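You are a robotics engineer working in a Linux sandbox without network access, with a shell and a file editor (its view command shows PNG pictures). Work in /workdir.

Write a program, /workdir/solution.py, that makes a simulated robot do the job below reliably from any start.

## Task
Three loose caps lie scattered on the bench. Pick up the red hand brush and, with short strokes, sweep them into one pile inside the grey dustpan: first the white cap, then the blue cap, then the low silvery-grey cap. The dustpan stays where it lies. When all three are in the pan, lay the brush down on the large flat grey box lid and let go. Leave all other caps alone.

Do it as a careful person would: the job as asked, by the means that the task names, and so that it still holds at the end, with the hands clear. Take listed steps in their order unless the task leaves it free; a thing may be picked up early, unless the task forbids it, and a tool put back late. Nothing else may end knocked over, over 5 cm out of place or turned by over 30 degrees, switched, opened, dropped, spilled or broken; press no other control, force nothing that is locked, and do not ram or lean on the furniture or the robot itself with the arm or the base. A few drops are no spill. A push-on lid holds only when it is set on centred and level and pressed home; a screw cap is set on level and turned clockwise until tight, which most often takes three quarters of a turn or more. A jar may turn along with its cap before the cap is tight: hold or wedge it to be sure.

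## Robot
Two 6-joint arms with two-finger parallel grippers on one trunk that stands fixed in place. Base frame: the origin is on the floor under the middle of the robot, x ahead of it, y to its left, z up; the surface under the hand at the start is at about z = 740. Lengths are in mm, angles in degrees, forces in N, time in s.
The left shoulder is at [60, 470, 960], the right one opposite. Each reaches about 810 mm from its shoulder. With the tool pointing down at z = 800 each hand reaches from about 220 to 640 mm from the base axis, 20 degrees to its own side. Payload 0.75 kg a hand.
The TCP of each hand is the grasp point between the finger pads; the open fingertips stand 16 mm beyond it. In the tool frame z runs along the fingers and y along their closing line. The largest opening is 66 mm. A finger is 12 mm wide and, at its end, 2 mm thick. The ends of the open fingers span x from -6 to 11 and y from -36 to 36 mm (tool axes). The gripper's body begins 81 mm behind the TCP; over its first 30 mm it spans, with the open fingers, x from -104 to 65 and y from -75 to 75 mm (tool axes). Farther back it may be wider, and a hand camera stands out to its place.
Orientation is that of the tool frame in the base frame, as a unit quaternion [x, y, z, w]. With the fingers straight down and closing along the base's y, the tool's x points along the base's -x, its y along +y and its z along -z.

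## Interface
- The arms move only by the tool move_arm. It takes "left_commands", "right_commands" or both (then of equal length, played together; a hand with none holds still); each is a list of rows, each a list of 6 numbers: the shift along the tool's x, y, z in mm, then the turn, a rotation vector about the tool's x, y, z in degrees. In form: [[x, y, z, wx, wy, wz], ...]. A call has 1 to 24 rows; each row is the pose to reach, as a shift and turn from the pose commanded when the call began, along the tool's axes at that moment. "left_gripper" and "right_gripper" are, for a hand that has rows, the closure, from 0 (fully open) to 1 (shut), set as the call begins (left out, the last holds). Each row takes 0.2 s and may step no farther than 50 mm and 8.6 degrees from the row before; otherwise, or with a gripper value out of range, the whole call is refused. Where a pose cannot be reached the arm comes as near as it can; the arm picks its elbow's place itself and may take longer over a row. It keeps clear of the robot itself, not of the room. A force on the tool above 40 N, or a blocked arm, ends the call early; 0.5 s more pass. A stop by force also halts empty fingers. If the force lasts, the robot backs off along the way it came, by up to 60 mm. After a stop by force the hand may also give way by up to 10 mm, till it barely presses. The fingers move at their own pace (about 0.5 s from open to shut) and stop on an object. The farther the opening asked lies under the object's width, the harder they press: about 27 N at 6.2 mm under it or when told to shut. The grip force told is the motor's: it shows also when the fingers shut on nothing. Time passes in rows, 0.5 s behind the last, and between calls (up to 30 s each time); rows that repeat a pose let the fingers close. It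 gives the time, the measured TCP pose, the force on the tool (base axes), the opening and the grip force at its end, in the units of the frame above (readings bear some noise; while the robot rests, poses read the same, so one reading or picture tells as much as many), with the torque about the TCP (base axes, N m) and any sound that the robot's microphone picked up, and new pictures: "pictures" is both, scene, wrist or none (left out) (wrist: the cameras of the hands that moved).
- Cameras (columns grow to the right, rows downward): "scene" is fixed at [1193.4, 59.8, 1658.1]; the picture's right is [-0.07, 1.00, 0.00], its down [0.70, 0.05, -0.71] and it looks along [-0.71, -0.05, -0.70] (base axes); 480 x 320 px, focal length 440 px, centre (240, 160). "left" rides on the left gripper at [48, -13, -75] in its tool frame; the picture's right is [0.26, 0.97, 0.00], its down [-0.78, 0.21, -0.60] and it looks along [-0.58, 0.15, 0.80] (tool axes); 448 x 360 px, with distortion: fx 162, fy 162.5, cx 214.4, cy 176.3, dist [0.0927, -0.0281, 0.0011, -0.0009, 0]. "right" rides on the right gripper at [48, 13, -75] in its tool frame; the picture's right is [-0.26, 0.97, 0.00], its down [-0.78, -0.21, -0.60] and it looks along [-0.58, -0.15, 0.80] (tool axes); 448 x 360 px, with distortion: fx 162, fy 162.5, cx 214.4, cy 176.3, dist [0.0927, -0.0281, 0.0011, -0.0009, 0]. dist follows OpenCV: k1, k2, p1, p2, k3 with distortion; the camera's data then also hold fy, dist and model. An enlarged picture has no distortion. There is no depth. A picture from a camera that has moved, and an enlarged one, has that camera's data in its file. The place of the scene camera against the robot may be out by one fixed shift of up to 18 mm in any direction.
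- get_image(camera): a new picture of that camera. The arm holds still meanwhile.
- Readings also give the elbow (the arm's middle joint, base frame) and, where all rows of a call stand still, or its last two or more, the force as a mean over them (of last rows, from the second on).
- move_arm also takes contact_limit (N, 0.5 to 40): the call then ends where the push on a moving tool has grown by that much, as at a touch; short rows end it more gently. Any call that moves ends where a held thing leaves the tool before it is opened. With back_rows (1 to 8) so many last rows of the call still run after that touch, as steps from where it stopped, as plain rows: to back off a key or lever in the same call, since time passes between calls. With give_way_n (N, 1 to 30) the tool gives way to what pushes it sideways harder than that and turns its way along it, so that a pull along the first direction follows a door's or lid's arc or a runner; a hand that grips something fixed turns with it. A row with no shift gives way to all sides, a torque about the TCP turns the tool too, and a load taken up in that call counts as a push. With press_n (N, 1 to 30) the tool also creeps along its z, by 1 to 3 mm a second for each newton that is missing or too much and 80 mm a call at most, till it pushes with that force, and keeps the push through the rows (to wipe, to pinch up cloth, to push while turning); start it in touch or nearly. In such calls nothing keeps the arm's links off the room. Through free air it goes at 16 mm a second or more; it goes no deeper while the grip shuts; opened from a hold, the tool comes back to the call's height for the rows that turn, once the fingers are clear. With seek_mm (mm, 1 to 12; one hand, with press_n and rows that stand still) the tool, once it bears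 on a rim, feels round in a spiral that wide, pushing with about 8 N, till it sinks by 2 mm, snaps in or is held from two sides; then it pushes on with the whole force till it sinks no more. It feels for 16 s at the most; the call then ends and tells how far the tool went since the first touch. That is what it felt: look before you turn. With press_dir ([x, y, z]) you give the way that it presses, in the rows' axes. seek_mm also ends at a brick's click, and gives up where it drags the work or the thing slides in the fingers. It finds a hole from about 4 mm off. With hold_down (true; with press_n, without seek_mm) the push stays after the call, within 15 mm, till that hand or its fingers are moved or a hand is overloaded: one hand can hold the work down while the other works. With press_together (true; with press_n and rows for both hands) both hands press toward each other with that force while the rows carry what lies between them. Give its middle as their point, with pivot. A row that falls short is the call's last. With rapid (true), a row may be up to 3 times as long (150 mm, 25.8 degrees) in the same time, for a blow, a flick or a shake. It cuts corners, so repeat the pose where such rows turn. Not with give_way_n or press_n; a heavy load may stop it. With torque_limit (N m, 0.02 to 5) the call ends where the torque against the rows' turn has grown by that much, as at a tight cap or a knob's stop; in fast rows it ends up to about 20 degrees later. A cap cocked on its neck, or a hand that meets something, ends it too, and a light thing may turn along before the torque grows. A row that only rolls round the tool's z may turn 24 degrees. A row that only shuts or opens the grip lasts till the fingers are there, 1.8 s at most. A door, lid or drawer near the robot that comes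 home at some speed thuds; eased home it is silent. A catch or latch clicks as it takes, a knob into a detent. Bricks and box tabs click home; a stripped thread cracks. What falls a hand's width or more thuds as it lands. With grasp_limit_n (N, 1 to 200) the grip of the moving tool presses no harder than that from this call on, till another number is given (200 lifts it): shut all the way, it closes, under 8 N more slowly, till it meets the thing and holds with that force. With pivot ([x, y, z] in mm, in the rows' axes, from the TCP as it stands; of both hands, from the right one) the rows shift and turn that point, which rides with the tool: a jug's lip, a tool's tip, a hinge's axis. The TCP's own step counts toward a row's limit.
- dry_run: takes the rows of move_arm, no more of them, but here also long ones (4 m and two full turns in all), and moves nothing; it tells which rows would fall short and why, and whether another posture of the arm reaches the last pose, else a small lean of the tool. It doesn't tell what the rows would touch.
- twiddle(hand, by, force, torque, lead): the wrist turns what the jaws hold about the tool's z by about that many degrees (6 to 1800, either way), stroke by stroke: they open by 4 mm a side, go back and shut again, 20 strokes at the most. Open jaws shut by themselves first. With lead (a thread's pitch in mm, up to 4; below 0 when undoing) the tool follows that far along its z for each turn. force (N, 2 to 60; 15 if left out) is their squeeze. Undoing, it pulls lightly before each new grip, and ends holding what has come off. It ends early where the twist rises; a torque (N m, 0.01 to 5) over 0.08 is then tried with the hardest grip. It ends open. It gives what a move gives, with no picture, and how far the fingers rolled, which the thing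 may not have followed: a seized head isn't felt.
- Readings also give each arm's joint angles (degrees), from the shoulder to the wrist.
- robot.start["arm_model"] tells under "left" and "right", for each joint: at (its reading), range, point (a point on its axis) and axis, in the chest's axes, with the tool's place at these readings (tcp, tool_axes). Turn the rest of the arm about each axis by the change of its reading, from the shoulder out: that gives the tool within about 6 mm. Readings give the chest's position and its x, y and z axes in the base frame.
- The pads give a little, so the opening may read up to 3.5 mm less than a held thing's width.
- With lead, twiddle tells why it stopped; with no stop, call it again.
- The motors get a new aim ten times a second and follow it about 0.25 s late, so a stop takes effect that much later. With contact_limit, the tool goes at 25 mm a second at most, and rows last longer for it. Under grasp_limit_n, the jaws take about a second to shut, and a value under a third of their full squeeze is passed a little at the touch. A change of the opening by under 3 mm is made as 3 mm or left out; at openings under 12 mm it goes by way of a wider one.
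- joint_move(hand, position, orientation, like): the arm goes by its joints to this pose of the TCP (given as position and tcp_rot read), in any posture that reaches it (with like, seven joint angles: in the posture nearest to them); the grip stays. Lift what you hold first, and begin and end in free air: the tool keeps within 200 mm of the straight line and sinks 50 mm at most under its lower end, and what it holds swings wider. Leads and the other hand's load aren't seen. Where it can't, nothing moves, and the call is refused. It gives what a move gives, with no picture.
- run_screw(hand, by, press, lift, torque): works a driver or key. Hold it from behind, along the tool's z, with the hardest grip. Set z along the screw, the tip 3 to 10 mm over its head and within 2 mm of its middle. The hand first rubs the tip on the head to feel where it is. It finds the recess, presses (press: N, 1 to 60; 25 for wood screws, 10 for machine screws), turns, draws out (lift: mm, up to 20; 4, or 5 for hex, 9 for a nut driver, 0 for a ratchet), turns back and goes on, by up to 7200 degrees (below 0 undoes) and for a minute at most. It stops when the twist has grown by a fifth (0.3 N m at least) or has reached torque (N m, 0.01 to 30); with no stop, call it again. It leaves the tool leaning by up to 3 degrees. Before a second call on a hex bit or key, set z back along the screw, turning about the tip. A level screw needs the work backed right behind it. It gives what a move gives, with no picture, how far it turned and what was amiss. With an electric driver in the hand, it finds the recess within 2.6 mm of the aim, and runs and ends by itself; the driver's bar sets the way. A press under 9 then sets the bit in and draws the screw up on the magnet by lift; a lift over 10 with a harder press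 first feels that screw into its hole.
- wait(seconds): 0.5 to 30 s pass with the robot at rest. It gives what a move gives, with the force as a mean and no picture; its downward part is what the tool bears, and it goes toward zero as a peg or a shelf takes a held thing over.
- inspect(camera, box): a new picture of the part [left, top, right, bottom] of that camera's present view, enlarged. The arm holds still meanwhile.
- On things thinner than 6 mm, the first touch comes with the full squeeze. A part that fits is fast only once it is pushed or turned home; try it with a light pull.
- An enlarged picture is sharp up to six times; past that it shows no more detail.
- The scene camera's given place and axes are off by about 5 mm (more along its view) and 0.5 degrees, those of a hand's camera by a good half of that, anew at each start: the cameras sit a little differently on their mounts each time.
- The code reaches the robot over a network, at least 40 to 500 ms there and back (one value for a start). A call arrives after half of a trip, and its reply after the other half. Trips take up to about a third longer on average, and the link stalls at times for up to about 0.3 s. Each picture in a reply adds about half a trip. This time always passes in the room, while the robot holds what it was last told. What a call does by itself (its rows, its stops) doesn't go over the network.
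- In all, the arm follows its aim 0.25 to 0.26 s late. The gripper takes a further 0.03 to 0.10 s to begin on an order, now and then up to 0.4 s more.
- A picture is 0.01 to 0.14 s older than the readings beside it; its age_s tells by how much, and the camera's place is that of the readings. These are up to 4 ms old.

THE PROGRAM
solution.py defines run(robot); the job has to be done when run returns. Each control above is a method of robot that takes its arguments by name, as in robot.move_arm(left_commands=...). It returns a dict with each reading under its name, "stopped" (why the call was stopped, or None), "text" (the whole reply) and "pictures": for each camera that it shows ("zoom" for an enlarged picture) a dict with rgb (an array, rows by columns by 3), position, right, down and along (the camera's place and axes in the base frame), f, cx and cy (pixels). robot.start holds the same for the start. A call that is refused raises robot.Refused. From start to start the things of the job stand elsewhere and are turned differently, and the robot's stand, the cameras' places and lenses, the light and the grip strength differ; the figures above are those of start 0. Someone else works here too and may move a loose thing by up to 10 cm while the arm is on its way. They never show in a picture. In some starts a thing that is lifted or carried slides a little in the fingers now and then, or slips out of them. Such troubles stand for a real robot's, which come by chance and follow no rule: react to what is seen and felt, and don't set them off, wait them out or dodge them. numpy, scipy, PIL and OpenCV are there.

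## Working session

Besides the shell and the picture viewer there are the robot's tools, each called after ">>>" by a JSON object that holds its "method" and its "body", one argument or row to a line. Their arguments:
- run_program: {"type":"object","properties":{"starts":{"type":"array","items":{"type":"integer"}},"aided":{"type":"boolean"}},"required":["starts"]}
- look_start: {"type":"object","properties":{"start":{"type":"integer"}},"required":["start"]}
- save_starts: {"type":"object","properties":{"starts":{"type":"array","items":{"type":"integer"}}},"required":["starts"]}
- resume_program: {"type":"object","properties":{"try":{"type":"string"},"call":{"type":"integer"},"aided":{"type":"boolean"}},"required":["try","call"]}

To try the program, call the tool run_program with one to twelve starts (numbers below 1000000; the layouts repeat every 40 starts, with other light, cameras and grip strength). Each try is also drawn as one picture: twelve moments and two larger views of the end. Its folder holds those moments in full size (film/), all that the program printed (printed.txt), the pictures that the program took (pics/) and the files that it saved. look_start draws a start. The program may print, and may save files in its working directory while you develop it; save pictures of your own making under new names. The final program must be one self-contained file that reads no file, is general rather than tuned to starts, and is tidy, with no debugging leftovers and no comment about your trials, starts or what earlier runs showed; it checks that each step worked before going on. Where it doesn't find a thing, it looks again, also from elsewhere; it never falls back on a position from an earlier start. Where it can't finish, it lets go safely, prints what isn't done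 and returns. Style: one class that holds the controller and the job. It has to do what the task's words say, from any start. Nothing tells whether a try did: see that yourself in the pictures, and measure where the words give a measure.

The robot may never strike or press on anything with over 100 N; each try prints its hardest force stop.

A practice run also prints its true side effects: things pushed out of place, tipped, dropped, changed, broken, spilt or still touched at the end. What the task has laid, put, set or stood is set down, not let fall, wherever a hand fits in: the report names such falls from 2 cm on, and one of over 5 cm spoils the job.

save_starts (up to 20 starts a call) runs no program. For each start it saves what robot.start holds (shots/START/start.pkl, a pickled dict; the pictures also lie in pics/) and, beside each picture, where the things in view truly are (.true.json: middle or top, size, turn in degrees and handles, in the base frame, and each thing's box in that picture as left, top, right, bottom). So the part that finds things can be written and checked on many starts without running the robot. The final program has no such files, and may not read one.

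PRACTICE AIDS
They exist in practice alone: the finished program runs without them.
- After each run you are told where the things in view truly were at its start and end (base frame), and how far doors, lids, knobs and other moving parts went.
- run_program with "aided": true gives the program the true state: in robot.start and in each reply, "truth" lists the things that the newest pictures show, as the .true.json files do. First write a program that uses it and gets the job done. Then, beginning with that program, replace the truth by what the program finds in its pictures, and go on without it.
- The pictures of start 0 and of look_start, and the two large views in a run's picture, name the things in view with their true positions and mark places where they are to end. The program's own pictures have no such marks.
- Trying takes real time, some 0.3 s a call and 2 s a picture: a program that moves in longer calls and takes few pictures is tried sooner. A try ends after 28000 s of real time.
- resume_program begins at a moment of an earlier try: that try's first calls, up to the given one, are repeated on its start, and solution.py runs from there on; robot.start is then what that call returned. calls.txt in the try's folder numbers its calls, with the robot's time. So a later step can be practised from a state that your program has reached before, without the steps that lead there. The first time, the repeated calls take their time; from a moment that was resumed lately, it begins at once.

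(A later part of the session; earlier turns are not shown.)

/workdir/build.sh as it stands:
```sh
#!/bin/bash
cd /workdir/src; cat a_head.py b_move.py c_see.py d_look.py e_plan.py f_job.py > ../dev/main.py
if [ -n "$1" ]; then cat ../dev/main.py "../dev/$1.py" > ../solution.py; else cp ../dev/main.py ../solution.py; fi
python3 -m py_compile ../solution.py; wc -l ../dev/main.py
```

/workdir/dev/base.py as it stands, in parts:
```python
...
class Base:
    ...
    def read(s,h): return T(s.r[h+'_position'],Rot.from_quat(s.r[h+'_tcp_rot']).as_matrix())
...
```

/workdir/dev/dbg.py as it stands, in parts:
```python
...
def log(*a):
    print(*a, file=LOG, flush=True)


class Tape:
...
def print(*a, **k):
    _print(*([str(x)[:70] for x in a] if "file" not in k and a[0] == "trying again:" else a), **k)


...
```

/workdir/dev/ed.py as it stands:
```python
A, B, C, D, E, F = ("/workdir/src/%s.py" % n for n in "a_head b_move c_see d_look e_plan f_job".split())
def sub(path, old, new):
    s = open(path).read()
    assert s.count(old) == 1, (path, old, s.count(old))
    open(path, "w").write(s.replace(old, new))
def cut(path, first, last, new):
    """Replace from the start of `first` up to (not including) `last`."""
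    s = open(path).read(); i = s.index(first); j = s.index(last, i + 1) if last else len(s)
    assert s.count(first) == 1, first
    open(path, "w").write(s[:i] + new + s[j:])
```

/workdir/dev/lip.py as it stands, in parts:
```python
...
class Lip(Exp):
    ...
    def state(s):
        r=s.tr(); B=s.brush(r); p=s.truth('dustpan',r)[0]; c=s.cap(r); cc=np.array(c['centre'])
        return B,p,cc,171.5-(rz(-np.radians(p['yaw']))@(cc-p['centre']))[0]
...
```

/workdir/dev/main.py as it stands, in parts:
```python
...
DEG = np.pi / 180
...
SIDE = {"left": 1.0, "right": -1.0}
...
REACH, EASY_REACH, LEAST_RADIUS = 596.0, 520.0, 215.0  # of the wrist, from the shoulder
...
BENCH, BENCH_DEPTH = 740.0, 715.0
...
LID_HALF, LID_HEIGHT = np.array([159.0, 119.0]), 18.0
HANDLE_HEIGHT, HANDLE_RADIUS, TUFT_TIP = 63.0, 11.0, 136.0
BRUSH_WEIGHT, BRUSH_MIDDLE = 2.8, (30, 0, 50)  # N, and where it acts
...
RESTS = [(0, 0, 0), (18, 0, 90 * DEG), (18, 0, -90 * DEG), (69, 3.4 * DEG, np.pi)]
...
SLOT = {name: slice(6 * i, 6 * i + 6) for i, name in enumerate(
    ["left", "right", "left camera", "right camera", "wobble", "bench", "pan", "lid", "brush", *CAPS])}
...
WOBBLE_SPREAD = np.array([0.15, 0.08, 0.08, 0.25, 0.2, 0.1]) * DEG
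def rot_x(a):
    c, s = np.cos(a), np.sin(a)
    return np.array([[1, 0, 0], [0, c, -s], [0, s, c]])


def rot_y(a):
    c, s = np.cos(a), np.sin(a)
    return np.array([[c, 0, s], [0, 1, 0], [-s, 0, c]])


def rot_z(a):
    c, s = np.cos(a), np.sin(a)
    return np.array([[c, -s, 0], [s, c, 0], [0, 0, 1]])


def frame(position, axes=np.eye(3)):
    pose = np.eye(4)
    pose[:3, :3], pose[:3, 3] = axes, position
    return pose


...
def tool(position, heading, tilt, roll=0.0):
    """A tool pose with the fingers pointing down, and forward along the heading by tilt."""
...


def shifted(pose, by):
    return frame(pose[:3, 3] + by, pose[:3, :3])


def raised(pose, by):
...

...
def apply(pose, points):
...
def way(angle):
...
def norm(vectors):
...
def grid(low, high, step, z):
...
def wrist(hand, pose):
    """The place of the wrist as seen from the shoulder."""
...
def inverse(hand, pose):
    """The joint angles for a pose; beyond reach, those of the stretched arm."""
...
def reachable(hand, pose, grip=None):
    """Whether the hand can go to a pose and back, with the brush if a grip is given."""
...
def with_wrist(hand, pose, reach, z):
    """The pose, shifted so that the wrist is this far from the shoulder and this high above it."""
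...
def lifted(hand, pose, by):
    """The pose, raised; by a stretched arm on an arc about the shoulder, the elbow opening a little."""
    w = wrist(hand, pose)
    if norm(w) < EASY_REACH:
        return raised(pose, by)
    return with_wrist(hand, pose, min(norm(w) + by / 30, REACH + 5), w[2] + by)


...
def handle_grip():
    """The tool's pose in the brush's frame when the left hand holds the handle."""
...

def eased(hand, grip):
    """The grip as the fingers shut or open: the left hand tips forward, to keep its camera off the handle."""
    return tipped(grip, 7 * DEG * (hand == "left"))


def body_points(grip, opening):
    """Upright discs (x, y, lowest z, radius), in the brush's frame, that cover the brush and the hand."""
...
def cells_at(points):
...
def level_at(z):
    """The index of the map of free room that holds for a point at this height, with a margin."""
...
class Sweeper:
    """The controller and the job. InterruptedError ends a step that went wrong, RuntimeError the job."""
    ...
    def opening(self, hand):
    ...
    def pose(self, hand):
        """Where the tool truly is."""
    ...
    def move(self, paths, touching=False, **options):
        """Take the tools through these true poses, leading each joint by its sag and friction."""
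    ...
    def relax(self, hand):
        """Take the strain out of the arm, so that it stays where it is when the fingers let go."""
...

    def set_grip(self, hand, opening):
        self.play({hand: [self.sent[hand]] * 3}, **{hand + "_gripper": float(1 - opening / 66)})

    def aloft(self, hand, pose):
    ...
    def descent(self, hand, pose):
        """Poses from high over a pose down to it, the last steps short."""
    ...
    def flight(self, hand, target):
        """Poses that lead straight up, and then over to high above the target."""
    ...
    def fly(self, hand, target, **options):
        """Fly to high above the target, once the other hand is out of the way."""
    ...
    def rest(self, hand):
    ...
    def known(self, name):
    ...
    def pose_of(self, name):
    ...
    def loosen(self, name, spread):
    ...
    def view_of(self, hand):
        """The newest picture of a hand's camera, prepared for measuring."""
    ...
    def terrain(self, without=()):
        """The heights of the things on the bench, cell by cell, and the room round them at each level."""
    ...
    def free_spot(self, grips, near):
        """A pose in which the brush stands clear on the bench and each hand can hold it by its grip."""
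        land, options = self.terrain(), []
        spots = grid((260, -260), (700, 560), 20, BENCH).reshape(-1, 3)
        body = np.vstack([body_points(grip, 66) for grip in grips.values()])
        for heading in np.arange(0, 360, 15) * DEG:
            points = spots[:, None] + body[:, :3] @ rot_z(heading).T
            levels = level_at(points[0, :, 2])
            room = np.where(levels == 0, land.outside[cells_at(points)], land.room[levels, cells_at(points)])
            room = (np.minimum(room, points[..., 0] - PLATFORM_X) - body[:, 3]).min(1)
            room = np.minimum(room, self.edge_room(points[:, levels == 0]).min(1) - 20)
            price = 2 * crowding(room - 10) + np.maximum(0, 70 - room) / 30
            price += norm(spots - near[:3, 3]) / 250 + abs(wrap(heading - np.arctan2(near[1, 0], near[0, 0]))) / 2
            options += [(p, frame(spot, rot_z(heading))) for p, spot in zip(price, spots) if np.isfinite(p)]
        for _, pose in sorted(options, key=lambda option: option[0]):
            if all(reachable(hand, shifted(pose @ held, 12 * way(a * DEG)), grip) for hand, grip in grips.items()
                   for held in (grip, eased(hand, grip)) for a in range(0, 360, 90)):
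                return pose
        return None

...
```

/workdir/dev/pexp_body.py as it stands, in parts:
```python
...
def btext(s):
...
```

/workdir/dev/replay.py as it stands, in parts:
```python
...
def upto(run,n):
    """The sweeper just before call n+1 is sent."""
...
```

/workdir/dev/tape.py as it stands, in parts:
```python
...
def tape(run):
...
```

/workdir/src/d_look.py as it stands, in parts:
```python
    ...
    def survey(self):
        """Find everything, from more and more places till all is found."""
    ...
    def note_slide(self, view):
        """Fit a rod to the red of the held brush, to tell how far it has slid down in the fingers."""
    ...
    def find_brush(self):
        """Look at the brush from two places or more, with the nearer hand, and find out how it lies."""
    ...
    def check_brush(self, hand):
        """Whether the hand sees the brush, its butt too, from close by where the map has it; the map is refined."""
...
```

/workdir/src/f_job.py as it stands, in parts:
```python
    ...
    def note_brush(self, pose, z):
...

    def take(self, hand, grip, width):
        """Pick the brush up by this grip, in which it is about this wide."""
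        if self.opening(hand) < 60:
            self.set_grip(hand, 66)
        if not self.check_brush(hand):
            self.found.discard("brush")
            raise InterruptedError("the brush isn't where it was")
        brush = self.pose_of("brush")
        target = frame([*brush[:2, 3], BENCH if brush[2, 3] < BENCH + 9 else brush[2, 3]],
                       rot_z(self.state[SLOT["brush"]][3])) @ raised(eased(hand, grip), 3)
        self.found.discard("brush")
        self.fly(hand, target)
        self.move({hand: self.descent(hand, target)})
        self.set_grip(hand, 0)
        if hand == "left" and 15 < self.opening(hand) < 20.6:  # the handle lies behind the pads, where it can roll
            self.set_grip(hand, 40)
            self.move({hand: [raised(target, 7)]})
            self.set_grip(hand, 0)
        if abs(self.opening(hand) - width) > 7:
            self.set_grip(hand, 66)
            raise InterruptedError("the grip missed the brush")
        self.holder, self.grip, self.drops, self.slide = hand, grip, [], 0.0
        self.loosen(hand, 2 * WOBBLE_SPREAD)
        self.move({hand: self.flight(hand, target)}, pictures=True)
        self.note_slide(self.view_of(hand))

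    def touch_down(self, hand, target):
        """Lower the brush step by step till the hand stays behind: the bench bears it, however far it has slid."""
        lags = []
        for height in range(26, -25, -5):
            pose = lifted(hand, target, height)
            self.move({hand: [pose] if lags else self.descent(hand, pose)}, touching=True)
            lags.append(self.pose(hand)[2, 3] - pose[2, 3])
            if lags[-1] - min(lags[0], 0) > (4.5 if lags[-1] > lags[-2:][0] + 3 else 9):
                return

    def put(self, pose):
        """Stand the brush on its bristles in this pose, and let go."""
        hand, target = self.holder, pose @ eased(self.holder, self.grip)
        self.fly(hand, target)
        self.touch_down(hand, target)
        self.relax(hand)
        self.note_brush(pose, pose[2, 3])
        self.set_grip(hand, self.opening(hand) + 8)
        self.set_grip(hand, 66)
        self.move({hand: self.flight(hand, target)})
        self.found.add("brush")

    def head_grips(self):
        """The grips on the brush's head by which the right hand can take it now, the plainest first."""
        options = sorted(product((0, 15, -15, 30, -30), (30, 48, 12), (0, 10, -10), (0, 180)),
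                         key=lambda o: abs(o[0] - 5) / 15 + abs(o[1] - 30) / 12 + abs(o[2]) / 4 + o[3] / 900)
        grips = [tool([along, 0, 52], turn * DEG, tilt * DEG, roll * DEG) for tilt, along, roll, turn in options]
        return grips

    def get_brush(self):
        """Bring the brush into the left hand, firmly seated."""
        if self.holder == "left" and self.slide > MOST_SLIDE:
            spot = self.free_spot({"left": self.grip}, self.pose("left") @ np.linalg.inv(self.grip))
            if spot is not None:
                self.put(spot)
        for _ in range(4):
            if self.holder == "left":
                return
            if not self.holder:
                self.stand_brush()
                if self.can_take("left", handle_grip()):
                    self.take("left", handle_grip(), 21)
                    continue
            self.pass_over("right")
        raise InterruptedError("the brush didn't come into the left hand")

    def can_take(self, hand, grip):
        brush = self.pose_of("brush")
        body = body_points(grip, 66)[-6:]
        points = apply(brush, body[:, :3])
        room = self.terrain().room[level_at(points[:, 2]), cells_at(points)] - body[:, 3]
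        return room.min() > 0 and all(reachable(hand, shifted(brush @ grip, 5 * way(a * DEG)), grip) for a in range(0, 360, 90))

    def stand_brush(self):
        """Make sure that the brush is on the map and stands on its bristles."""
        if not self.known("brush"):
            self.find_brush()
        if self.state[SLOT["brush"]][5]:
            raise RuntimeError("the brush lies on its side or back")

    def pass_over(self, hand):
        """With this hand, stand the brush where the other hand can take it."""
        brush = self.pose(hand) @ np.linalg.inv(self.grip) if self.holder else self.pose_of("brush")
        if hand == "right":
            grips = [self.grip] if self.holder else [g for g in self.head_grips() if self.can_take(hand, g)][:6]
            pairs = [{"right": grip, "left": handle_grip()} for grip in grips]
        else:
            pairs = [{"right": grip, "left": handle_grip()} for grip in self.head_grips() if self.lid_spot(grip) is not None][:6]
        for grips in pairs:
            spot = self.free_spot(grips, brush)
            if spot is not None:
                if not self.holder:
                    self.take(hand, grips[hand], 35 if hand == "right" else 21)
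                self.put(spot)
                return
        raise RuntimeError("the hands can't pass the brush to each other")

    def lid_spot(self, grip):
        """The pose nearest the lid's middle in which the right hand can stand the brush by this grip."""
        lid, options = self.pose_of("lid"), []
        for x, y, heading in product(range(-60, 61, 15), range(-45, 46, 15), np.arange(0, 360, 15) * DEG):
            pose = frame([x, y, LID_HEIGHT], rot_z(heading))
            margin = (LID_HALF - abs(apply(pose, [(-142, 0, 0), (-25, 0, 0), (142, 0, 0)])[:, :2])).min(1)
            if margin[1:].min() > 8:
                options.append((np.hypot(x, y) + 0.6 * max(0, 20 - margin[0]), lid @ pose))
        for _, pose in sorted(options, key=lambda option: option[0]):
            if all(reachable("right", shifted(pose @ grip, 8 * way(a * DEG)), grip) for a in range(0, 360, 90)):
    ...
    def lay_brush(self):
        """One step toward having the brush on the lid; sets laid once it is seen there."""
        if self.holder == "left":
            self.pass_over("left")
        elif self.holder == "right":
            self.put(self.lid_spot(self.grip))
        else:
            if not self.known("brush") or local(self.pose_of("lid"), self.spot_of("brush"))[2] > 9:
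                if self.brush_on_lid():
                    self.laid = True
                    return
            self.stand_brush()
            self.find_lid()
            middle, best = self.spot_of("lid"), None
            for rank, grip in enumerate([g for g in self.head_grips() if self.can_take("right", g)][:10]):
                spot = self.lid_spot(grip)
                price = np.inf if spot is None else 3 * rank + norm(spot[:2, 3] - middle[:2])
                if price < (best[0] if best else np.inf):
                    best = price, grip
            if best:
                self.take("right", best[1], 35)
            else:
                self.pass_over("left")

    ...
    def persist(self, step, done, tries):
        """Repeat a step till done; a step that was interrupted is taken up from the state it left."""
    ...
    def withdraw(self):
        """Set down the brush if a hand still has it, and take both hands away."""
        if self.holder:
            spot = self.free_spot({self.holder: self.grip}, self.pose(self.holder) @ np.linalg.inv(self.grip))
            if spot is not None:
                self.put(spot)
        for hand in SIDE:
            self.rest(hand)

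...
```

View /workdir/pics/z.png

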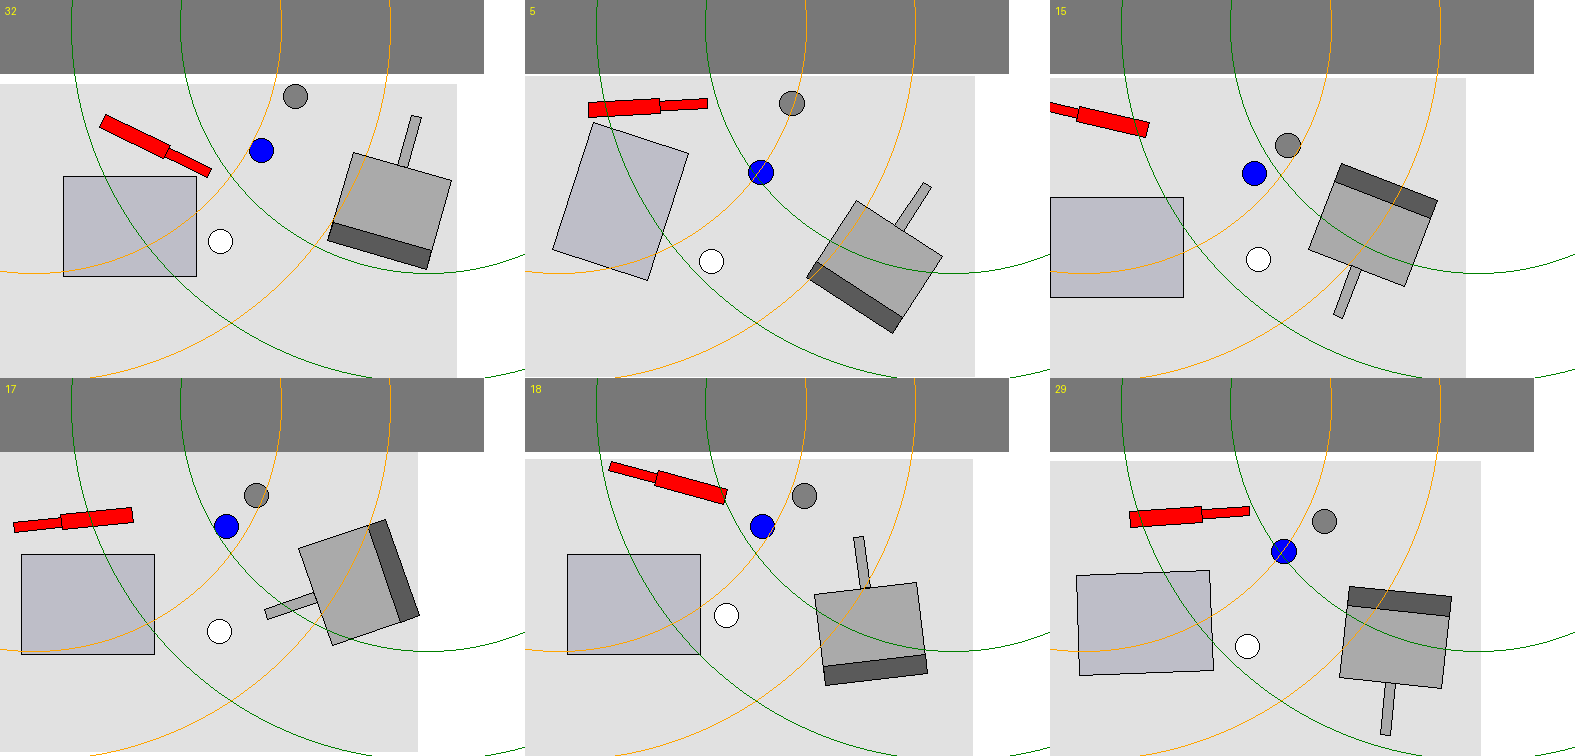

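```bash
cd /workdir/dev; python3 - <<'E'
from ed import *
import os
def anywhere(old,new):
    hits=[p for p in (A,B,C,D,E,F) if old in open(p).read()]; assert len(hits)==1,(old,hits); sub(hits[0],old,new)
anywhere('''    if norm(w) < EASY_REACH:
        return raised(pose, by)
    return with_wrist(hand, pose, min(norm(w) + by / 30, REACH + 5), w[2] + by)
''','''    reach = min(norm(w + [0, 0, by]), 570) if norm(w) < EASY_REACH else min(norm(w) + by / 30, REACH + 5)
    return with_wrist(hand, pose, reach, w[2] + by)
''')
anywhere('''def eased(hand, grip):''','''def pinch(along, z, facing, tilt, roll=0.0):
    """The tool's pose when its fingertips hold the handle here; facing -1 puts the camera on the head's side."""
    axes = rot_x(roll) @ tool([0, 0, 0], np.pi * (facing < 0), facing * tilt)[:3, :3]
    return frame([along, 0, z] - 7 * axes[:, 2], axes)


def eased(hand, grip):''')
anywhere('''    def set_grip(self, hand, opening):
        self.play({hand: [self.sent[hand]] * 3}, **{hand + "_gripper": float(1 - opening / 66)})
''','''    def set_grip(self, hand, opening, force=200):
        self.play({hand: [self.sent[hand]] * 3}, grasp_limit_n=force, **{hand + "_gripper": float(1 - opening / 66)})
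''')
cut(E,'''        """A pose in which the brush stands clear''','''        for heading in np.arange(0, 360, 15) * DEG:
            points = spots''','''        """A pose in which the brush stands clear on the bench and can be held by each (hand, grip)."""
        land, options = self.terrain(), []
        spots = grid((260, -260), (700, 560), 20, BENCH).reshape(-1, 3)
        body = np.vstack([body_points(grip, 66) for _, grip in grips])
''')
sub(E,"for hand, grip in grips.items()\n","for hand, grip in grips\n")
cut(F,'''    def take(self, hand, grip, width):''','''    def touch_down''','''    def footprint(self):
        """The level frame on the bench or lid under the brush's handle, with x toward its head."""
        *_, z, yaw, _, roll = self.state[SLOT["brush"]]
        z -= min(RESTS, key=lambda rest: abs(rest[2] - roll))[0]
        return frame([*apply(self.pose_of("brush"), (0, 0, HANDLE_HEIGHT))[:2], BENCH if z < BENCH + 9 else z], rot_z(yaw))

    def clasp(self, hand, grip, width, opening=66, force=200):
        """Shut the fingers on the brush where it is about this wide, from this pose over its footprint."""
        if abs(self.opening(hand) - opening) > 4:
            self.set_grip(hand, opening)
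        in_place = self.check_brush(hand)
        self.found.discard("brush")
        if not in_place:
            raise InterruptedError("the brush isn't where it was")
        target = self.footprint() @ grip
        self.fly(hand, target)
        self.move({hand: self.descent(hand, target)})
        self.set_grip(hand, 0, force)
        if abs(self.opening(hand) - width) > 7:
            self.set_grip(hand, 66)
            raise InterruptedError("the grip missed the brush")
        return target

    def take(self, hand, grip):
        """Pick the standing brush up: with the left hand by its handle, with the right by its head."""
        target = self.clasp(hand, raised(eased(hand, grip), 3), 21 if hand == "left" else 35)
        if self.opening(hand) < 20.6:  # the handle lies behind the pads, where it can roll
            self.set_grip(hand, 40)
            self.move({hand: [raised(target, 7)]})
            self.set_grip(hand, 0)
        self.holder, self.grip, self.drops, self.slide = hand, grip, [], 0.0
        self.loosen(hand, 2 * WOBBLE_SPREAD)
        self.move({hand: self.flight(hand, target)}, pictures=True)
        self.note_slide(self.view_of(hand))

''')
cut(F,'''        self.relax(hand)
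''','''    def head_grips''','''        self.let_go(pose)

    def let_go(self, pose):
        """Open the fingers on the brush, which stands in this pose, and lift the hand off it."""
        hand = self.holder
        self.relax(hand)
        self.note_brush(pose, pose[2, 3])
        self.set_grip(hand, self.opening(hand) + 8)
        self.set_grip(hand, 66)
        self.move({hand: self.flight(hand, self.pose(hand))})
        self.found.add("brush")

''')
sub(F,'''self.free_spot({"left": self.grip}, self.pose''','''self.free_spot([("left", self.grip)], self.pose''')
sub(F,'''self.take("left", handle_grip(), 21)''','''self.take("left", handle_grip())''')
cut(F,'''    def can_take(self''','''    def pass_over''','''    def can_take(self, hand, grip):
        brush, body = self.footprint(), body_points(grip, 66)[-6:]
        points = apply(brush, body[:, :3])
        room = self.terrain().room[level_at(points[:, 2]), cells_at(points)] - body[:, 3]
        return room.min() > 0 and all(reachable(hand, shifted(brush @ grip, 5 * way(a * DEG)), grip) for a in range(0, 360, 90))

    def stand_brush(self):
        """Make sure that the brush is on the map and stands on its bristles."""
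        for _ in range(7):
            if not self.known("brush"):
                self.find_brush()
            roll = self.state[SLOT["brush"]][5]
            if not roll:
                return
            if abs(roll) < 135 * DEG:
                self.roll_over(np.sign(roll))
            else:
                self.turn_over()
        raise RuntimeError("the brush doesn't stay on its bristles")

    def roll_over(self, sense):
        """Roll the brush from its side onto its back."""
        for hand, along, tilt, facing in product(SIDE, (-70, -110), (0, 25 * DEG, -25 * DEG, 45 * DEG), (1, -1)):
            grips = [pinch(along, 18 + 12 * t, facing, tilt, sense * (65 * t - 20) * DEG) for t in np.linspace(0, 1, 10)]
            if self.can_take(hand, grips[0]) and self.can_take(hand, grips[-1]):
                self.clasp(hand, grips[0], 21, opening=44)
                path = [self.footprint() @ grip for grip in grips]
                self.move({hand: path}, touching=True)
                self.set_grip(hand, 44)
                self.move({hand: [path[-1] @ frame([0, 0, -60])]})
                self.move({hand: self.flight(hand, self.footprint() @ grips[0])})
                return
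        raise RuntimeError("no hand reaches the toppled brush")

    def turn_over(self):
        """Lift the brush off its back by its butt, so that it hangs, and lay it down the other way."""
        arc = [[TUFT_TIP, 0, 0] + rot_y(pitch) @ [BUTT - TUFT_TIP, 0, HANDLE_HEIGHT] for pitch in np.linspace(68 * DEG, 0, 16)]
        for hand, tilt, facing in product(SIDE, np.array([0, 20, 35, 48, -20, -35]) * DEG, (1, -1)):
            grip, laying = pinch(BUTT, 13, facing, tilt), [pinch(x, z, -facing, 45 * DEG) for x, _, z in arc]
            if not self.can_take(hand, grip):
                continue
            grips = [(hand, laying[0]), (hand, laying[-1]), (hand, handle_grip() if hand == "left" else self.head_grips()[0])]
            spot = self.free_spot(grips, self.footprint() @ frame([0, 0, 0], rot_z(np.pi)))
            if spot is not None:
                break
        else:
            raise RuntimeError("no hand reaches the toppled brush")
        start = self.clasp(hand, grip, 21, force=10)
        self.holder, self.grip = hand, pinch(BUTT, HANDLE_HEIGHT, -facing, 90 * DEG)
        upright = frame(start[:3, 3], (self.footprint() @ pinch(BUTT, 13, facing, 0))[:3, :3])
        self.move({hand: self.flight(hand, with_wrist(hand, upright, min(norm(wrist(hand, start)), 480), 0))})
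        self.set_grip(hand, 0)
        self.fly(hand, spot @ laying[0])
        self.move({hand: self.descent(hand, spot @ laying[0]) + [spot @ pose for pose in laying]}, touching=True)
        self.let_go(spot)
        self.found.discard("brush")

''')
cut(F,'''            pairs = [{"right": grip, "left": handle_grip()} for grip in grips]''','''        raise RuntimeError("the hands can't pass''','''        else:
            grips = [grip for grip in self.head_grips() if self.lid_spot(grip) is not None][:6]
        for grip in grips:
            spot = self.free_spot([("right", grip), ("left", handle_grip())], brush)
            if spot is not None:
                if not self.holder:
                    self.take(hand, grip if hand == "right" else handle_grip())
                self.put(spot)
                return
''')
sub(F,'self.take("right", best[1], 35)','self.take("right", best[1])')
sub(F,'self.free_spot({self.holder: self.grip}, self','self.free_spot([(self.holder, self.grip)], self')
sub(A,"HANDLE_HEIGHT, HANDLE_RADIUS, TUFT_TIP = 63.0, 11.0, 136.0","HANDLE_HEIGHT, HANDLE_RADIUS, TUFT_TIP, BUTT = 63.0, 11.0, 136.0, -112.0")
E
cat dbg.py pexp_body.py > texp.py; cat >> texp.py <<'E'
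_play=Sweeper.play
def play(self,paths,**k):
    try: _play(self,paths,**k)
    finally:
        h=list(paths)[0]
        if getattr(self,"loud",0): log("   ",self.robot.n,h,(self.pose(h)[:3,3]-[0,0,740]).round(),"F",self.reply[h+"_wrist_force"],btext(self),"w",self.opening(h),(self.reply["stopped"] or "")[:12])
Sweeper.play=play
def run(robot):
    s=Sweeper(Tape(robot)); s.robot.me=s; rng=np.random.default_rng(int(robot.start["left_position"][0]))
    try:
        s.survey(); s.loud=1
        for name in ("turn_over","roll_over"):
            def wrapped(self,*a,_f=getattr(Sweeper,name),name=name):
                log(name); print(name,btext(self),end=" -> "); _f(self,*a); print(btext(self))
            setattr(Sweeper,name,wrapped)
        for k in range(4):
            s.persist(s.get_brush,lambda:s.holder=="left",3)
            near=frame([rng.uniform(330,560),rng.uniform(0,450),740],rot_z(rng.uniform(-2,1.6)))
            spot=s.free_spot([("left",handle_grip())],near); sign=rng.choice([-1,1])
            g=raised(spot@frame([0,0,0],rot_x(sign*25*DEG))@eased("left",handle_grip()),8)
            s.fly("left",g); s.move({"left":s.descent("left",g)}); s.let_go(spot); s.found.discard("brush")
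            s.persist(s.stand_brush,lambda:s.known("brush"),3)
    except Exception:
        print(traceback.format_exc().splitlines()[-3:])
E
cd ..; ./build.sh texp
```

```text
1547 ../dev/main.py
```

>>> {"method": "run_program", "body": {
  "starts": [152,140],
  "aided": true
}}

```text
start 152: the program ran to its end; ended at 19 s after 7 calls; force stops 0; side effects: none; picture: runs/042_start152/film.png
truly, at the start (base frame, mm): hand brush middle [350.0, -178.0, 770.0], turned -116.0 degrees; ribbed cap middle [575.0, -25.0, 753.0], turned -38.0 degrees; dustpan middle [442.0, 395.0, 772.0], turned -16.0 degrees; ribbed cap middle [359.0, 72.0, 753.0], turned -126.0 degrees; short-shot cap middle [229.0, 154.0, 748.0], turned -159.0 degrees; packing box lid middle [540.0, -240.0, 749.0], turned -90.0 degrees
truly, at the end (base frame, mm): hand brush middle [350.0, -178.0, 770.0], turned -116.0 degrees; ribbed cap middle [575.0, -25.0, 753.0], turned -38.0 degrees; dustpan middle [442.0, 395.0, 772.0], turned -16.0 degrees; ribbed cap middle [359.0, 72.0, 753.0], turned -126.0 degrees; short-shot cap middle [229.0, 154.0, 748.0], turned -159.0 degrees; packing box lid middle [540.0, -240.0, 749.0], turned -90.0 degrees; marker pen middle [440.0, -600.0, 749.0], turned -70.0 degrees; sponge middle [540.0, -590.0, 756.0]
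truly, parts that move: mould release spray button slides from 0 (shut) to 3 (open) mm: -0 at the start, -0 to -0 on the way, -0 at the end; mould cleaner spray button slides from 0 (shut) to 3 (open) mm: -0 at the start, -0 to -0 on the way, -0 at the end
turn_over b[ 349 -180   69] y-116 p3 r-179 -> ['  File "solution.py", line 1380, in turn_over', '    raise RuntimeError("no hand reaches the toppled brush")', 'RuntimeError: no hand reaches the toppled brush']

start 140: the program ran to its end; ended at 110 s after 41 calls; force stops 0; side effects: hand brush was dropped, not set down; picture: runs/042_start140/film.png
truly, at the start (base frame, mm): hand brush middle [267.0, -291.0, 779.0], turned 79.0 degrees; ribbed cap middle [559.0, 12.0, 753.0], turned -63.0 degrees; dustpan middle [484.0, 256.0, 772.0], turned -82.0 degrees; ribbed cap middle [361.0, 12.0, 753.0], turned -98.0 degrees; short-shot cap middle [276.0, 103.0, 748.0], turned -24.0 degrees; packing box lid middle [504.0, -228.0, 749.0], turned 103.0 degrees
truly, at the end (base frame, mm): hand brush middle [566.0, 370.0, 770.0], turned -41.0 degrees; ribbed cap middle [559.0, 12.0, 753.0], turned -63.0 degrees; dustpan middle [484.0, 256.0, 772.0], turned -82.0 degrees; ribbed cap middle [361.0, 12.0, 753.0], turned -98.0 degrees; short-shot cap middle [276.0, 103.0, 748.0], turned -24.0 degrees; packing box lid middle [504.0, -228.0, 749.0], turned 103.0 degrees; marker pen middle [440.0, -650.0, 749.0], turned -70.0 degrees; sponge middle [540.0, -640.0, 756.0]
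truly, parts that move: mould cleaner spray button slides from 0 (shut) to 3 (open) mm: -0 at the start, -0 to -0 on the way, -0 at the end; mould release spray button slides from 0 (shut) to 3 (open) mm: -0 at the start, -0 to -0 on the way, -0 at the end
turn_over b[567 368  69] y-41 p3 r-179 -> ['  File "solution.py", line 1380, in turn_over', '    raise RuntimeError("no hand reaches the toppled brush")', 'RuntimeError: no hand reaches the toppled brush']
```

```bash
cd /workdir/dev; python3 - <<'E'
from replay import *
for run in ("042_start152","042_start140"):
    T=tape(run); s=Sweeper(Record(start=T[0][2])); s.state=T[-1][2]["state"].copy()
    if run.endswith("152"): s,_=upto(run,7)
    else: s.state[SLOT["brush"]]=[567,368,809,-41*DEG,3.4*DEG,np.pi]
    print(s.state[SLOT["brush"]], s.footprint()[:3,3])
    arc = [[TUFT_TIP, 0, 0] + rot_y(pitch) @ [BUTT - TUFT_TIP, 0, HANDLE_HEIGHT] for pitch in np.linspace(68 * DEG, 0, 16)]
    for hand, tilt, facing in product(SIDE, np.array([0, 20, 35, 48, -20, -35]) * DEG, (1, -1)):
        grip, laying = pinch(BUTT, 13, facing, tilt), [pinch(x, z, -facing, 45 * DEG) for x, _, z in arc]
        brush, body = s.footprint(), body_points(grip, 66)[-6:]
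        points = apply(brush, body[:, :3]); room = s.terrain().room[level_at(points[:, 2]), cells_at(points)] - body[:, 3]
        if reachable(hand,brush@grip,grip):
            grips = [(hand, laying[0]), (hand, laying[-1]), (hand, handle_grip() if hand == "left" else s.head_grips()[0])]
            print(hand,round(tilt/DEG),facing,room.round(),s.can_take(hand,grip),[s.free_spot(g,brush) is not None for g in (grips,grips[:2],grips[1:],grips[:1])])
E
```

```text
stopping: no hand reaches the toppled brush; not done: the white cap isn't in the pan, the blue cap isn't in the pan, the grey cap isn't in the pan, the brush isn't on the lid
[ 344.8 -178.9  809.     4.2    0.     3.1] [ 346.2 -176.3  740. ]
right 0 -1 [ 53.  -9. 985. 985. 989. 989.] False [True, True, True, True]
right -20 1 [ -9.  53. 985. 985. 989. 989.] False [True, True, True, True]
right -20 -1 [ 53.  -9. 533. 546. 989. 989.] False [True, True, True, True]
[567.  368.  809.   -0.7   0.1   3.1] [564.2 370.5 740. ]
left 0 1 [ 52.  -9. 985. 985. 989. 989.] False [True, True, True, True]
left 0 -1 [ -9.  52. 985. 985. 989. 989.] False [True, True, True, True]
left 20 1 [ 51.  -9.  81.  56. 989. 989.] False [True, True, True, True]
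left 20 -1 [ -9.  51. 985. 985. 989. 989.] False [True, True, True, True]
left 35 1 [ 51.  -9.  88.  68. 111.  65.] False [True, True, True, True]
left 35 -1 [ -9.  51. 985. 985. 989. 989.] False [True, True, True, True]
left -20 1 [ 52.  -9. 985. 985. 989. 989.] False [True, True, True, True]
left -20 -1 [ -9.  52.  30.  68. 989. 989.] False [True, True, True, True]
left -35 1 [ 51.  -9. 985. 985. 989. 989.] False [True, True, True, True]
left -35 -1 [ -9.  51.  37.  72.  -6. 104.] False [True, True, True, True]
```

```bash
cd /workdir/dev; python3 - <<'E'
from ed import *
sub(A,"HANDLE_HEIGHT, HANDLE_RADIUS, TUFT_TIP, BUTT = 63.0, 11.0, 136.0, -112.0","HANDLE_HEIGHT, HANDLE_RADIUS, TUFT_TIP = 63.0, 11.0, 136.0")
sub(F,'''    def can_take(self, hand, grip):
        brush, body = self.footprint(), body_points(grip, 66)[-6:]''','''    def can_take(self, hand, grip, opening=66):
        brush, body = self.footprint(), body_points(grip, opening)[-6:]''')
sub(F,"if self.can_take(hand, grips[0]) and self.can_take(hand, grips[-1]):","if self.can_take(hand, grips[0], 34) and self.can_take(hand, grips[-1], 34):")
cut(F,'''        arc = [[TUFT_TIP''','''            grips = [(hand, laying[0])''','''        for along, hand, tilt, facing in product((-112, -80), SIDE, np.array([0, 20, 35, 48, -20, -35]) * DEG, (1, -1)):
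            grip = pinch(along, 13, facing, tilt)
            if not self.can_take(hand, grip, 34):
                continue
            arc = [rot_y(pitch) @ [along - TUFT_TIP, 0, HANDLE_HEIGHT] for pitch in np.linspace(68 * DEG, 0, 16)]
            laying = [pinch(TUFT_TIP + x, z, -facing, 45 * DEG) for x, _, z in arc]
''')
sub(F,"self.clasp(hand, grip, 21, force=10)","self.clasp(hand, grip, 21, opening=44, force=10)")
sub(F,"pinch(BUTT, HANDLE_HEIGHT, -facing, 90 * DEG)","pinch(along, HANDLE_HEIGHT, -facing, 90 * DEG)")
sub(F,"pinch(BUTT, 13, facing, 0)","pinch(along, 13, facing, 0)")
sub(F,'''        if abs(self.opening(hand) - opening) > 4:
            self.set_grip(hand, opening)
''','''        if self.opening(hand) < 60:
            self.set_grip(hand, 66)
''')
sub(F,'''        self.fly(hand, target)
        self.move({hand: self.descent(hand, target)})
        self.set_grip(hand, 0, force)''','''        self.fly(hand, target, **{hand + "_gripper": 1 - opening / 66})
        self.move({hand: self.descent(hand, target)})
        self.set_grip(hand, 0, force)''')
E
cd ..; ./build.sh texp
```

```text
1548 ../dev/main.py
```

>>> {"method": "run_program", "body": {
  "starts": [152,140],
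  "aided": true
}}

```text
start 152: the program ran to its end; ended at 144 s after 56 calls; force stops 0; side effects: none; picture: runs/043_start152/film.png
truly, at the start (base frame, mm): hand brush middle [350.0, -178.0, 770.0], turned -116.0 degrees; ribbed cap middle [575.0, -25.0, 753.0], turned -38.0 degrees; dustpan middle [442.0, 395.0, 772.0], turned -16.0 degrees; ribbed cap middle [359.0, 72.0, 753.0], turned -126.0 degrees; short-shot cap middle [229.0, 154.0, 748.0], turned -159.0 degrees; packing box lid middle [540.0, -240.0, 749.0], turned -90.0 degrees
truly, at the end (base frame, mm): hand brush middle [465.0, 128.0, 758.0], turned -10.0 degrees; ribbed cap middle [575.0, -25.0, 753.0], turned -38.0 degrees; dustpan middle [442.0, 395.0, 772.0], turned -16.0 degrees; ribbed cap middle [358.0, 63.0, 753.0], turned -125.0 degrees; short-shot cap middle [229.0, 154.0, 748.0], turned -159.0 degrees; packing box lid middle [540.0, -240.0, 749.0], turned -90.0 degrees; marker pen middle [440.0, -600.0, 749.0], turned -70.0 degrees; sponge middle [540.0, -590.0, 756.0]
truly, parts that move: mould release spray button slides from 0 (shut) to 3 (open) mm: -0 at the start, -0 to -0 on the way, -0 at the end; mould cleaner spray button slides from 0 (shut) to 3 (open) mm: -0 at the start, -0 to -0 on the way, -0 at the end
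turn_over b[ 349 -180   69] y-116 p3 r-179 -> b[ 335 -179    0] y95 p0 r-0
roll_over b[472 166  18] y-10 p0 r90 -> ['  File "solution.py", line 1366, in roll_over', '    raise RuntimeError("no hand reaches the toppled brush")', 'RuntimeError: no hand reaches the toppled brush']

start 140: the program ran to its end; ended at 109 s after 40 calls; force stops 0; side effects: hand brush was dropped, not set down; picture: runs/043_start140/film.png
truly, at the start (base frame, mm): hand brush middle [267.0, -291.0, 779.0], turned 79.0 degrees; ribbed cap middle [559.0, 12.0, 753.0], turned -63.0 degrees; dustpan middle [484.0, 256.0, 772.0], turned -82.0 degrees; ribbed cap middle [361.0, 12.0, 753.0], turned -98.0 degrees; short-shot cap middle [276.0, 103.0, 748.0], turned -24.0 degrees; packing box lid middle [504.0, -228.0, 749.0], turned 103.0 degrees
truly, at the end (base frame, mm): hand brush middle [614.0, 469.0, 758.0], turned -79.0 degrees; ribbed cap middle [559.0, 12.0, 753.0], turned -63.0 degrees; dustpan middle [484.0, 256.0, 772.0], turned -82.0 degrees; ribbed cap middle [361.0, 12.0, 753.0], turned -98.0 degrees; short-shot cap middle [276.0, 103.0, 748.0], turned -24.0 degrees; packing box lid middle [504.0, -228.0, 749.0], turned 103.0 degrees; marker pen middle [440.0, -650.0, 749.0], turned -70.0 degrees; sponge middle [540.0, -640.0, 756.0]
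truly, parts that move: mould cleaner spray button slides from 0 (shut) to 3 (open) mm: -0 at the start, -0 to -0 on the way, -0 at the end; mould release spray button slides from 0 (shut) to 3 (open) mm: -0 at the start, -0 to -0 on the way, -0 at the end
roll_over b[652 476  18] y-79 p-0 r90 -> ['  File "solution.py", line 1366, in roll_over', '    raise RuntimeError("no hand reaches the toppled brush")', 'RuntimeError: no hand reaches the toppled brush']
```

```bash
cd /workdir/dev; grep -A12 "^turn_over" ../runs/043_start152/log.txt | cut -c1-130 | tail -9;  grep -A22 "^turn_over" ../runs/043_start152/log.txt | cut -c1-130 | tail -10; python3 - <<'E'
from replay import *
for run,b in (("043_start152",[472,166,758,-10*DEG,0,np.pi/2]),("043_start140",[652,476,758,-79*DEG,0,np.pi/2])):
    T=tape(run); s=Sweeper(Record(start=T[0][2])); s.state=T[-1][2]["state"].copy(); s.state[SLOT["brush"]]=b; sense=1
    print(s.footprint()[:3,3])
    for hand, along, tilt, facing in product(SIDE, (-70, -110), (0, 25 * DEG, -25 * DEG, 45 * DEG), (1, -1)):
        grips = [pinch(along, 18 + 12 * t, facing, tilt, sense * (65 * t - 20) * DEG) for t in (0,1)]
        o=[]
        for grip in grips:
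            brush, body = s.footprint(), body_points(grip, 34)[-6:]
            points = apply(brush, body[:, :3]); room = s.terrain().room[level_at(points[:, 2]), cells_at(points)] - body[:, 3]
            o+=[room.min().round(),reachable(hand,brush@grip,grip),(inverse(hand,brush@grip)/DEG).round()]
        if along==-70 and hand=="left": print(hand,along,round(tilt/DEG),facing,*o)
E
```

```text
[9 34s] check_brush right True brush[ 346 -178]/-117/r180/z69 e[-4  0]/-1.3
    10 right [ 381. -103.  123.] F [-9.2, -11.8, 1.0] b[ 349 -180   69] y-116 p3 r-179 w 44.1 
    11 right [ 382. -106.   18.] F [-0.4, -0.2, 7.3] b[ 349 -180   69] y-116 p3 r-179 w 44.1 
    12 right [ 380. -105.   18.] F [-6.5, -5.0, 5.7] b[ 347 -179   69] y-116 p3 r-179 w 22.0 
    13 right [ 378. -110.  315.] F [17.2, 18.2, 6.6] b[ 356 -163  217] y63 p80 r-3 w 22.0 
    14 right [ 378. -110.  316.] F [11.9, 14.0, 1.4] b[ 355 -163  217] y62 p80 r-2 w 21.5 
    15 right [339. -71. 299.] F [12.9, 12.0, -0.9] b[342 -46 188] y90 p35 r0 w 21.5 
    16 right [ 345. -265.   75.] F [3.8, -4.0, 13.9] b[ 346 -183    0] y90 p-3 r-2 w 21.8 
    17 right [ 344. -265.   75.] F [0.0, 0.1, -3.0] b[ 346 -183    1] y90 p-4 r-1 w 21.5 
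    18 right [ 345. -264.   75.] F [5.5, 0.3, -4.1] b[ 335 -179    0] y95 p0 r-0 w 29.6 
    19 right [ 345. -264.   75.] F [3.3, -1.6, -1.5] b[ 335 -179    0] y95 p0 r-0 w 65.5 
    20 right [ 347. -263.  125.] F [3.7, -1.2, -7.9] b[ 335 -179    0] y95 p0 r-0 w 65.5 
    21 right [ 375. -198.  233.] F [-12.2, -9.4, -3.2] b[ 335 -179    0] y95 p0 r-0 w 65.5 
[21 66s] look right {'pan': None, 'bench': True, 'lid': None}
    22 right [ 409. -368.  231.] F [15.9, 0.6, 0.2] b[ 335 -179    0] y95 p0 r-0 w 65.5 
[22 69s] look right {'pan': None, 'bench': True, 'lid': True}
[22 69s] search_brush [(113, 0), (-9, 90), (75, -90), (0, 180)]
[22 69s] find_brush brush[ 335 -180]/94/r0/z-2 e[ 0 -1]/-0.9
    23 right [ 406. -369.  231.] F [16.0, 0.8, 0.1] b[ 335 -179    0] y95 p0 r-0 w 65.5 
[461.1 104.  740. ]
left -70 0 1 -2.0 True [40. 38. 96. 28. 39.  9.] 8.0 False [ 58.  69.  40. -29. 106.  49.]
left -70 0 -1 -2.0 False [  40.   38.   96.   28.   39. -171.] 8.0 False [  58.   69.   40.  -29.  106. -131.]
left -70 25 1 2.0 False [ 47.  32. 114.  -9.   2.  50.] 10.0 True [ 65.  55.  72. -47.  81.  64.]
left -70 25 -1 2.0 False [  47.   32.  114.   -9.    2. -130.] 10.0 True [  65.   55.   72.  -47.   81. -116.]
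left -70 -25 1 -4.0 True [35. 52. 70. 28. 76.  9.] 7.0 False [ 52.  84.  11. -16. 133.  47.]
left -70 -25 -1 -4.0 False [  35.   52.   70.   28.   76. -171.] 7.0 False [  52.   84.   11.  -16.  133. -133.]
left -70 45 1 4.0 False [  55.   35.  121. -137.   29. -174.] 10.0 True [ 68.  51.  89. -67.  70.  82.]
left -70 45 -1 4.0 False [  55.   35.  121. -137.   29.    6.] 10.0 True [ 68.  51.  89. -67.  70. -98.]
[590.2 464.  740. ]
left -70 0 1 121.0 False [ -7.  67.  37.   1.  96. -86.] 104.0 False [  -5.   35.  114. -163.   14.   78.]
left -70 0 -1 121.0 False [-7. 67. 37.  1. 96. 94.] 43.0 False [  -5.   35.  114. -163.   14. -102.]
left -70 25 1 120.0 False [-16.  67.  41.  23.  94. -93.] 130.0 False [-18.  38. 110. 108.  32. 153.]
left -70 25 -1 120.0 False [-16.  67.  41.  23.  94.  87.] 84.0 False [-18.  38. 110. 108.  32. -27.]
left -70 -25 1 125.0 False [  1.  72.  31. -21. 102. -82.] 64.0 True [  7.  40. 106. -94.  37.  21.]
left -70 -25 -1 103.0 False [  1.  72.  31. -21. 102.  98.] 22.0 True [   7.   40.  106.  -94.   37. -159.]
left -70 45 1 118.0 False [-22.  70.  43.  41.  95. -99.] 128.0 False [-26.  47.  98.  88.  54. 166.]
left -70 45 -1 118.0 False [-22.  70.  43.  41.  95.  81.] 116.0 True [-26.  47.  98.  88.  54. -14.]
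```

```bash
cd /workdir/dev; python3 - <<'E'
from ed import *
cut(F,'''            roll = self.state[SLOT["brush"]][5]
            if not roll:''','''    def pass_over''','''            if not self.state[SLOT["brush"]][5]:
                return
            self.turn_over()
        raise RuntimeError("the brush doesn't stay on its bristles")

    def turn_over(self):
        """Lift the toppled brush by its handle, so that it hangs, and lay it down the other way round.

        From its back it comes onto its bristles. From its side it is rolled onto its back as it lands.
        """
        side = round(np.sin(self.state[SLOT["brush"]][5]))
        height, last_tilt, leans = (24, 15, (15, 0, -15)) if side else (HANDLE_HEIGHT + 4, 45, (0,))
        for along, lean, hand, tilt, facing in product((-112, -80), leans, SIDE, (0, 20, 35, 48, -20, -35), (1, -1)):
            grip = pinch(along, 18 if side else 13, facing, tilt * DEG, side * lean * DEG)
            if not self.can_take(hand, grip, 34):
                continue
            arc = [(rot_y(p) @ [along - TUFT_TIP, 0, height], t) for p, t in np.linspace((68, 45), (0, last_tilt), 16) * DEG]
            laying = [pinch(TUFT_TIP + x, z, -facing, t) for (x, _, z), t in arc]
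            laying += [pinch(along, height, -facing, last_tilt * DEG, -side * a * DEG) for a in range(5, 56 - lean, 5) if side]
            grips = [laying[0], laying[15], laying[-1], handle_grip() if hand == "left" else self.head_grips()[0]]
            spot = self.free_spot([(hand, pose) for pose in grips], self.footprint() @ frame([0, 0, 0], rot_z(np.pi)))
            if spot is not None:
                break
        else:
            raise RuntimeError("no hand reaches the toppled brush")
        start = self.clasp(hand, grip, 21, opening=44, force=10)
        self.holder, self.grip = hand, pinch(along, HANDLE_HEIGHT, -facing, 90 * DEG)
        upright = frame(start[:3, 3], (self.footprint() @ pinch(along, 0, facing, 0))[:3, :3])
        self.move({hand: self.flight(hand, with_wrist(hand, upright, min(norm(wrist(hand, start)), 480), 0))})
        self.set_grip(hand, 0)
        self.fly(hand, spot @ laying[0])
        self.move({hand: self.descent(hand, spot @ laying[0]) + [spot @ pose for pose in laying]}, touching=True)
        self.let_go(spot, 42 if side else 66)
        self.found.discard("brush")

''')
sub(F,"def let_go(self, pose):","def let_go(self, pose, opening=66):")
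sub(F,'''        self.set_grip(hand, 66)
        self.move({hand: self.flight(hand, self.pose(hand))})''','''        self.set_grip(hand, opening)
        self.move({hand: self.flight(hand, self.pose(hand))})''')
s=open('texp.py').read().replace('("turn_over","roll_over")','("turn_over",)'); open('texp.py','w').write(s)
E
cd ..; ./build.sh texp
```

```text
1536 ../dev/main.py
```

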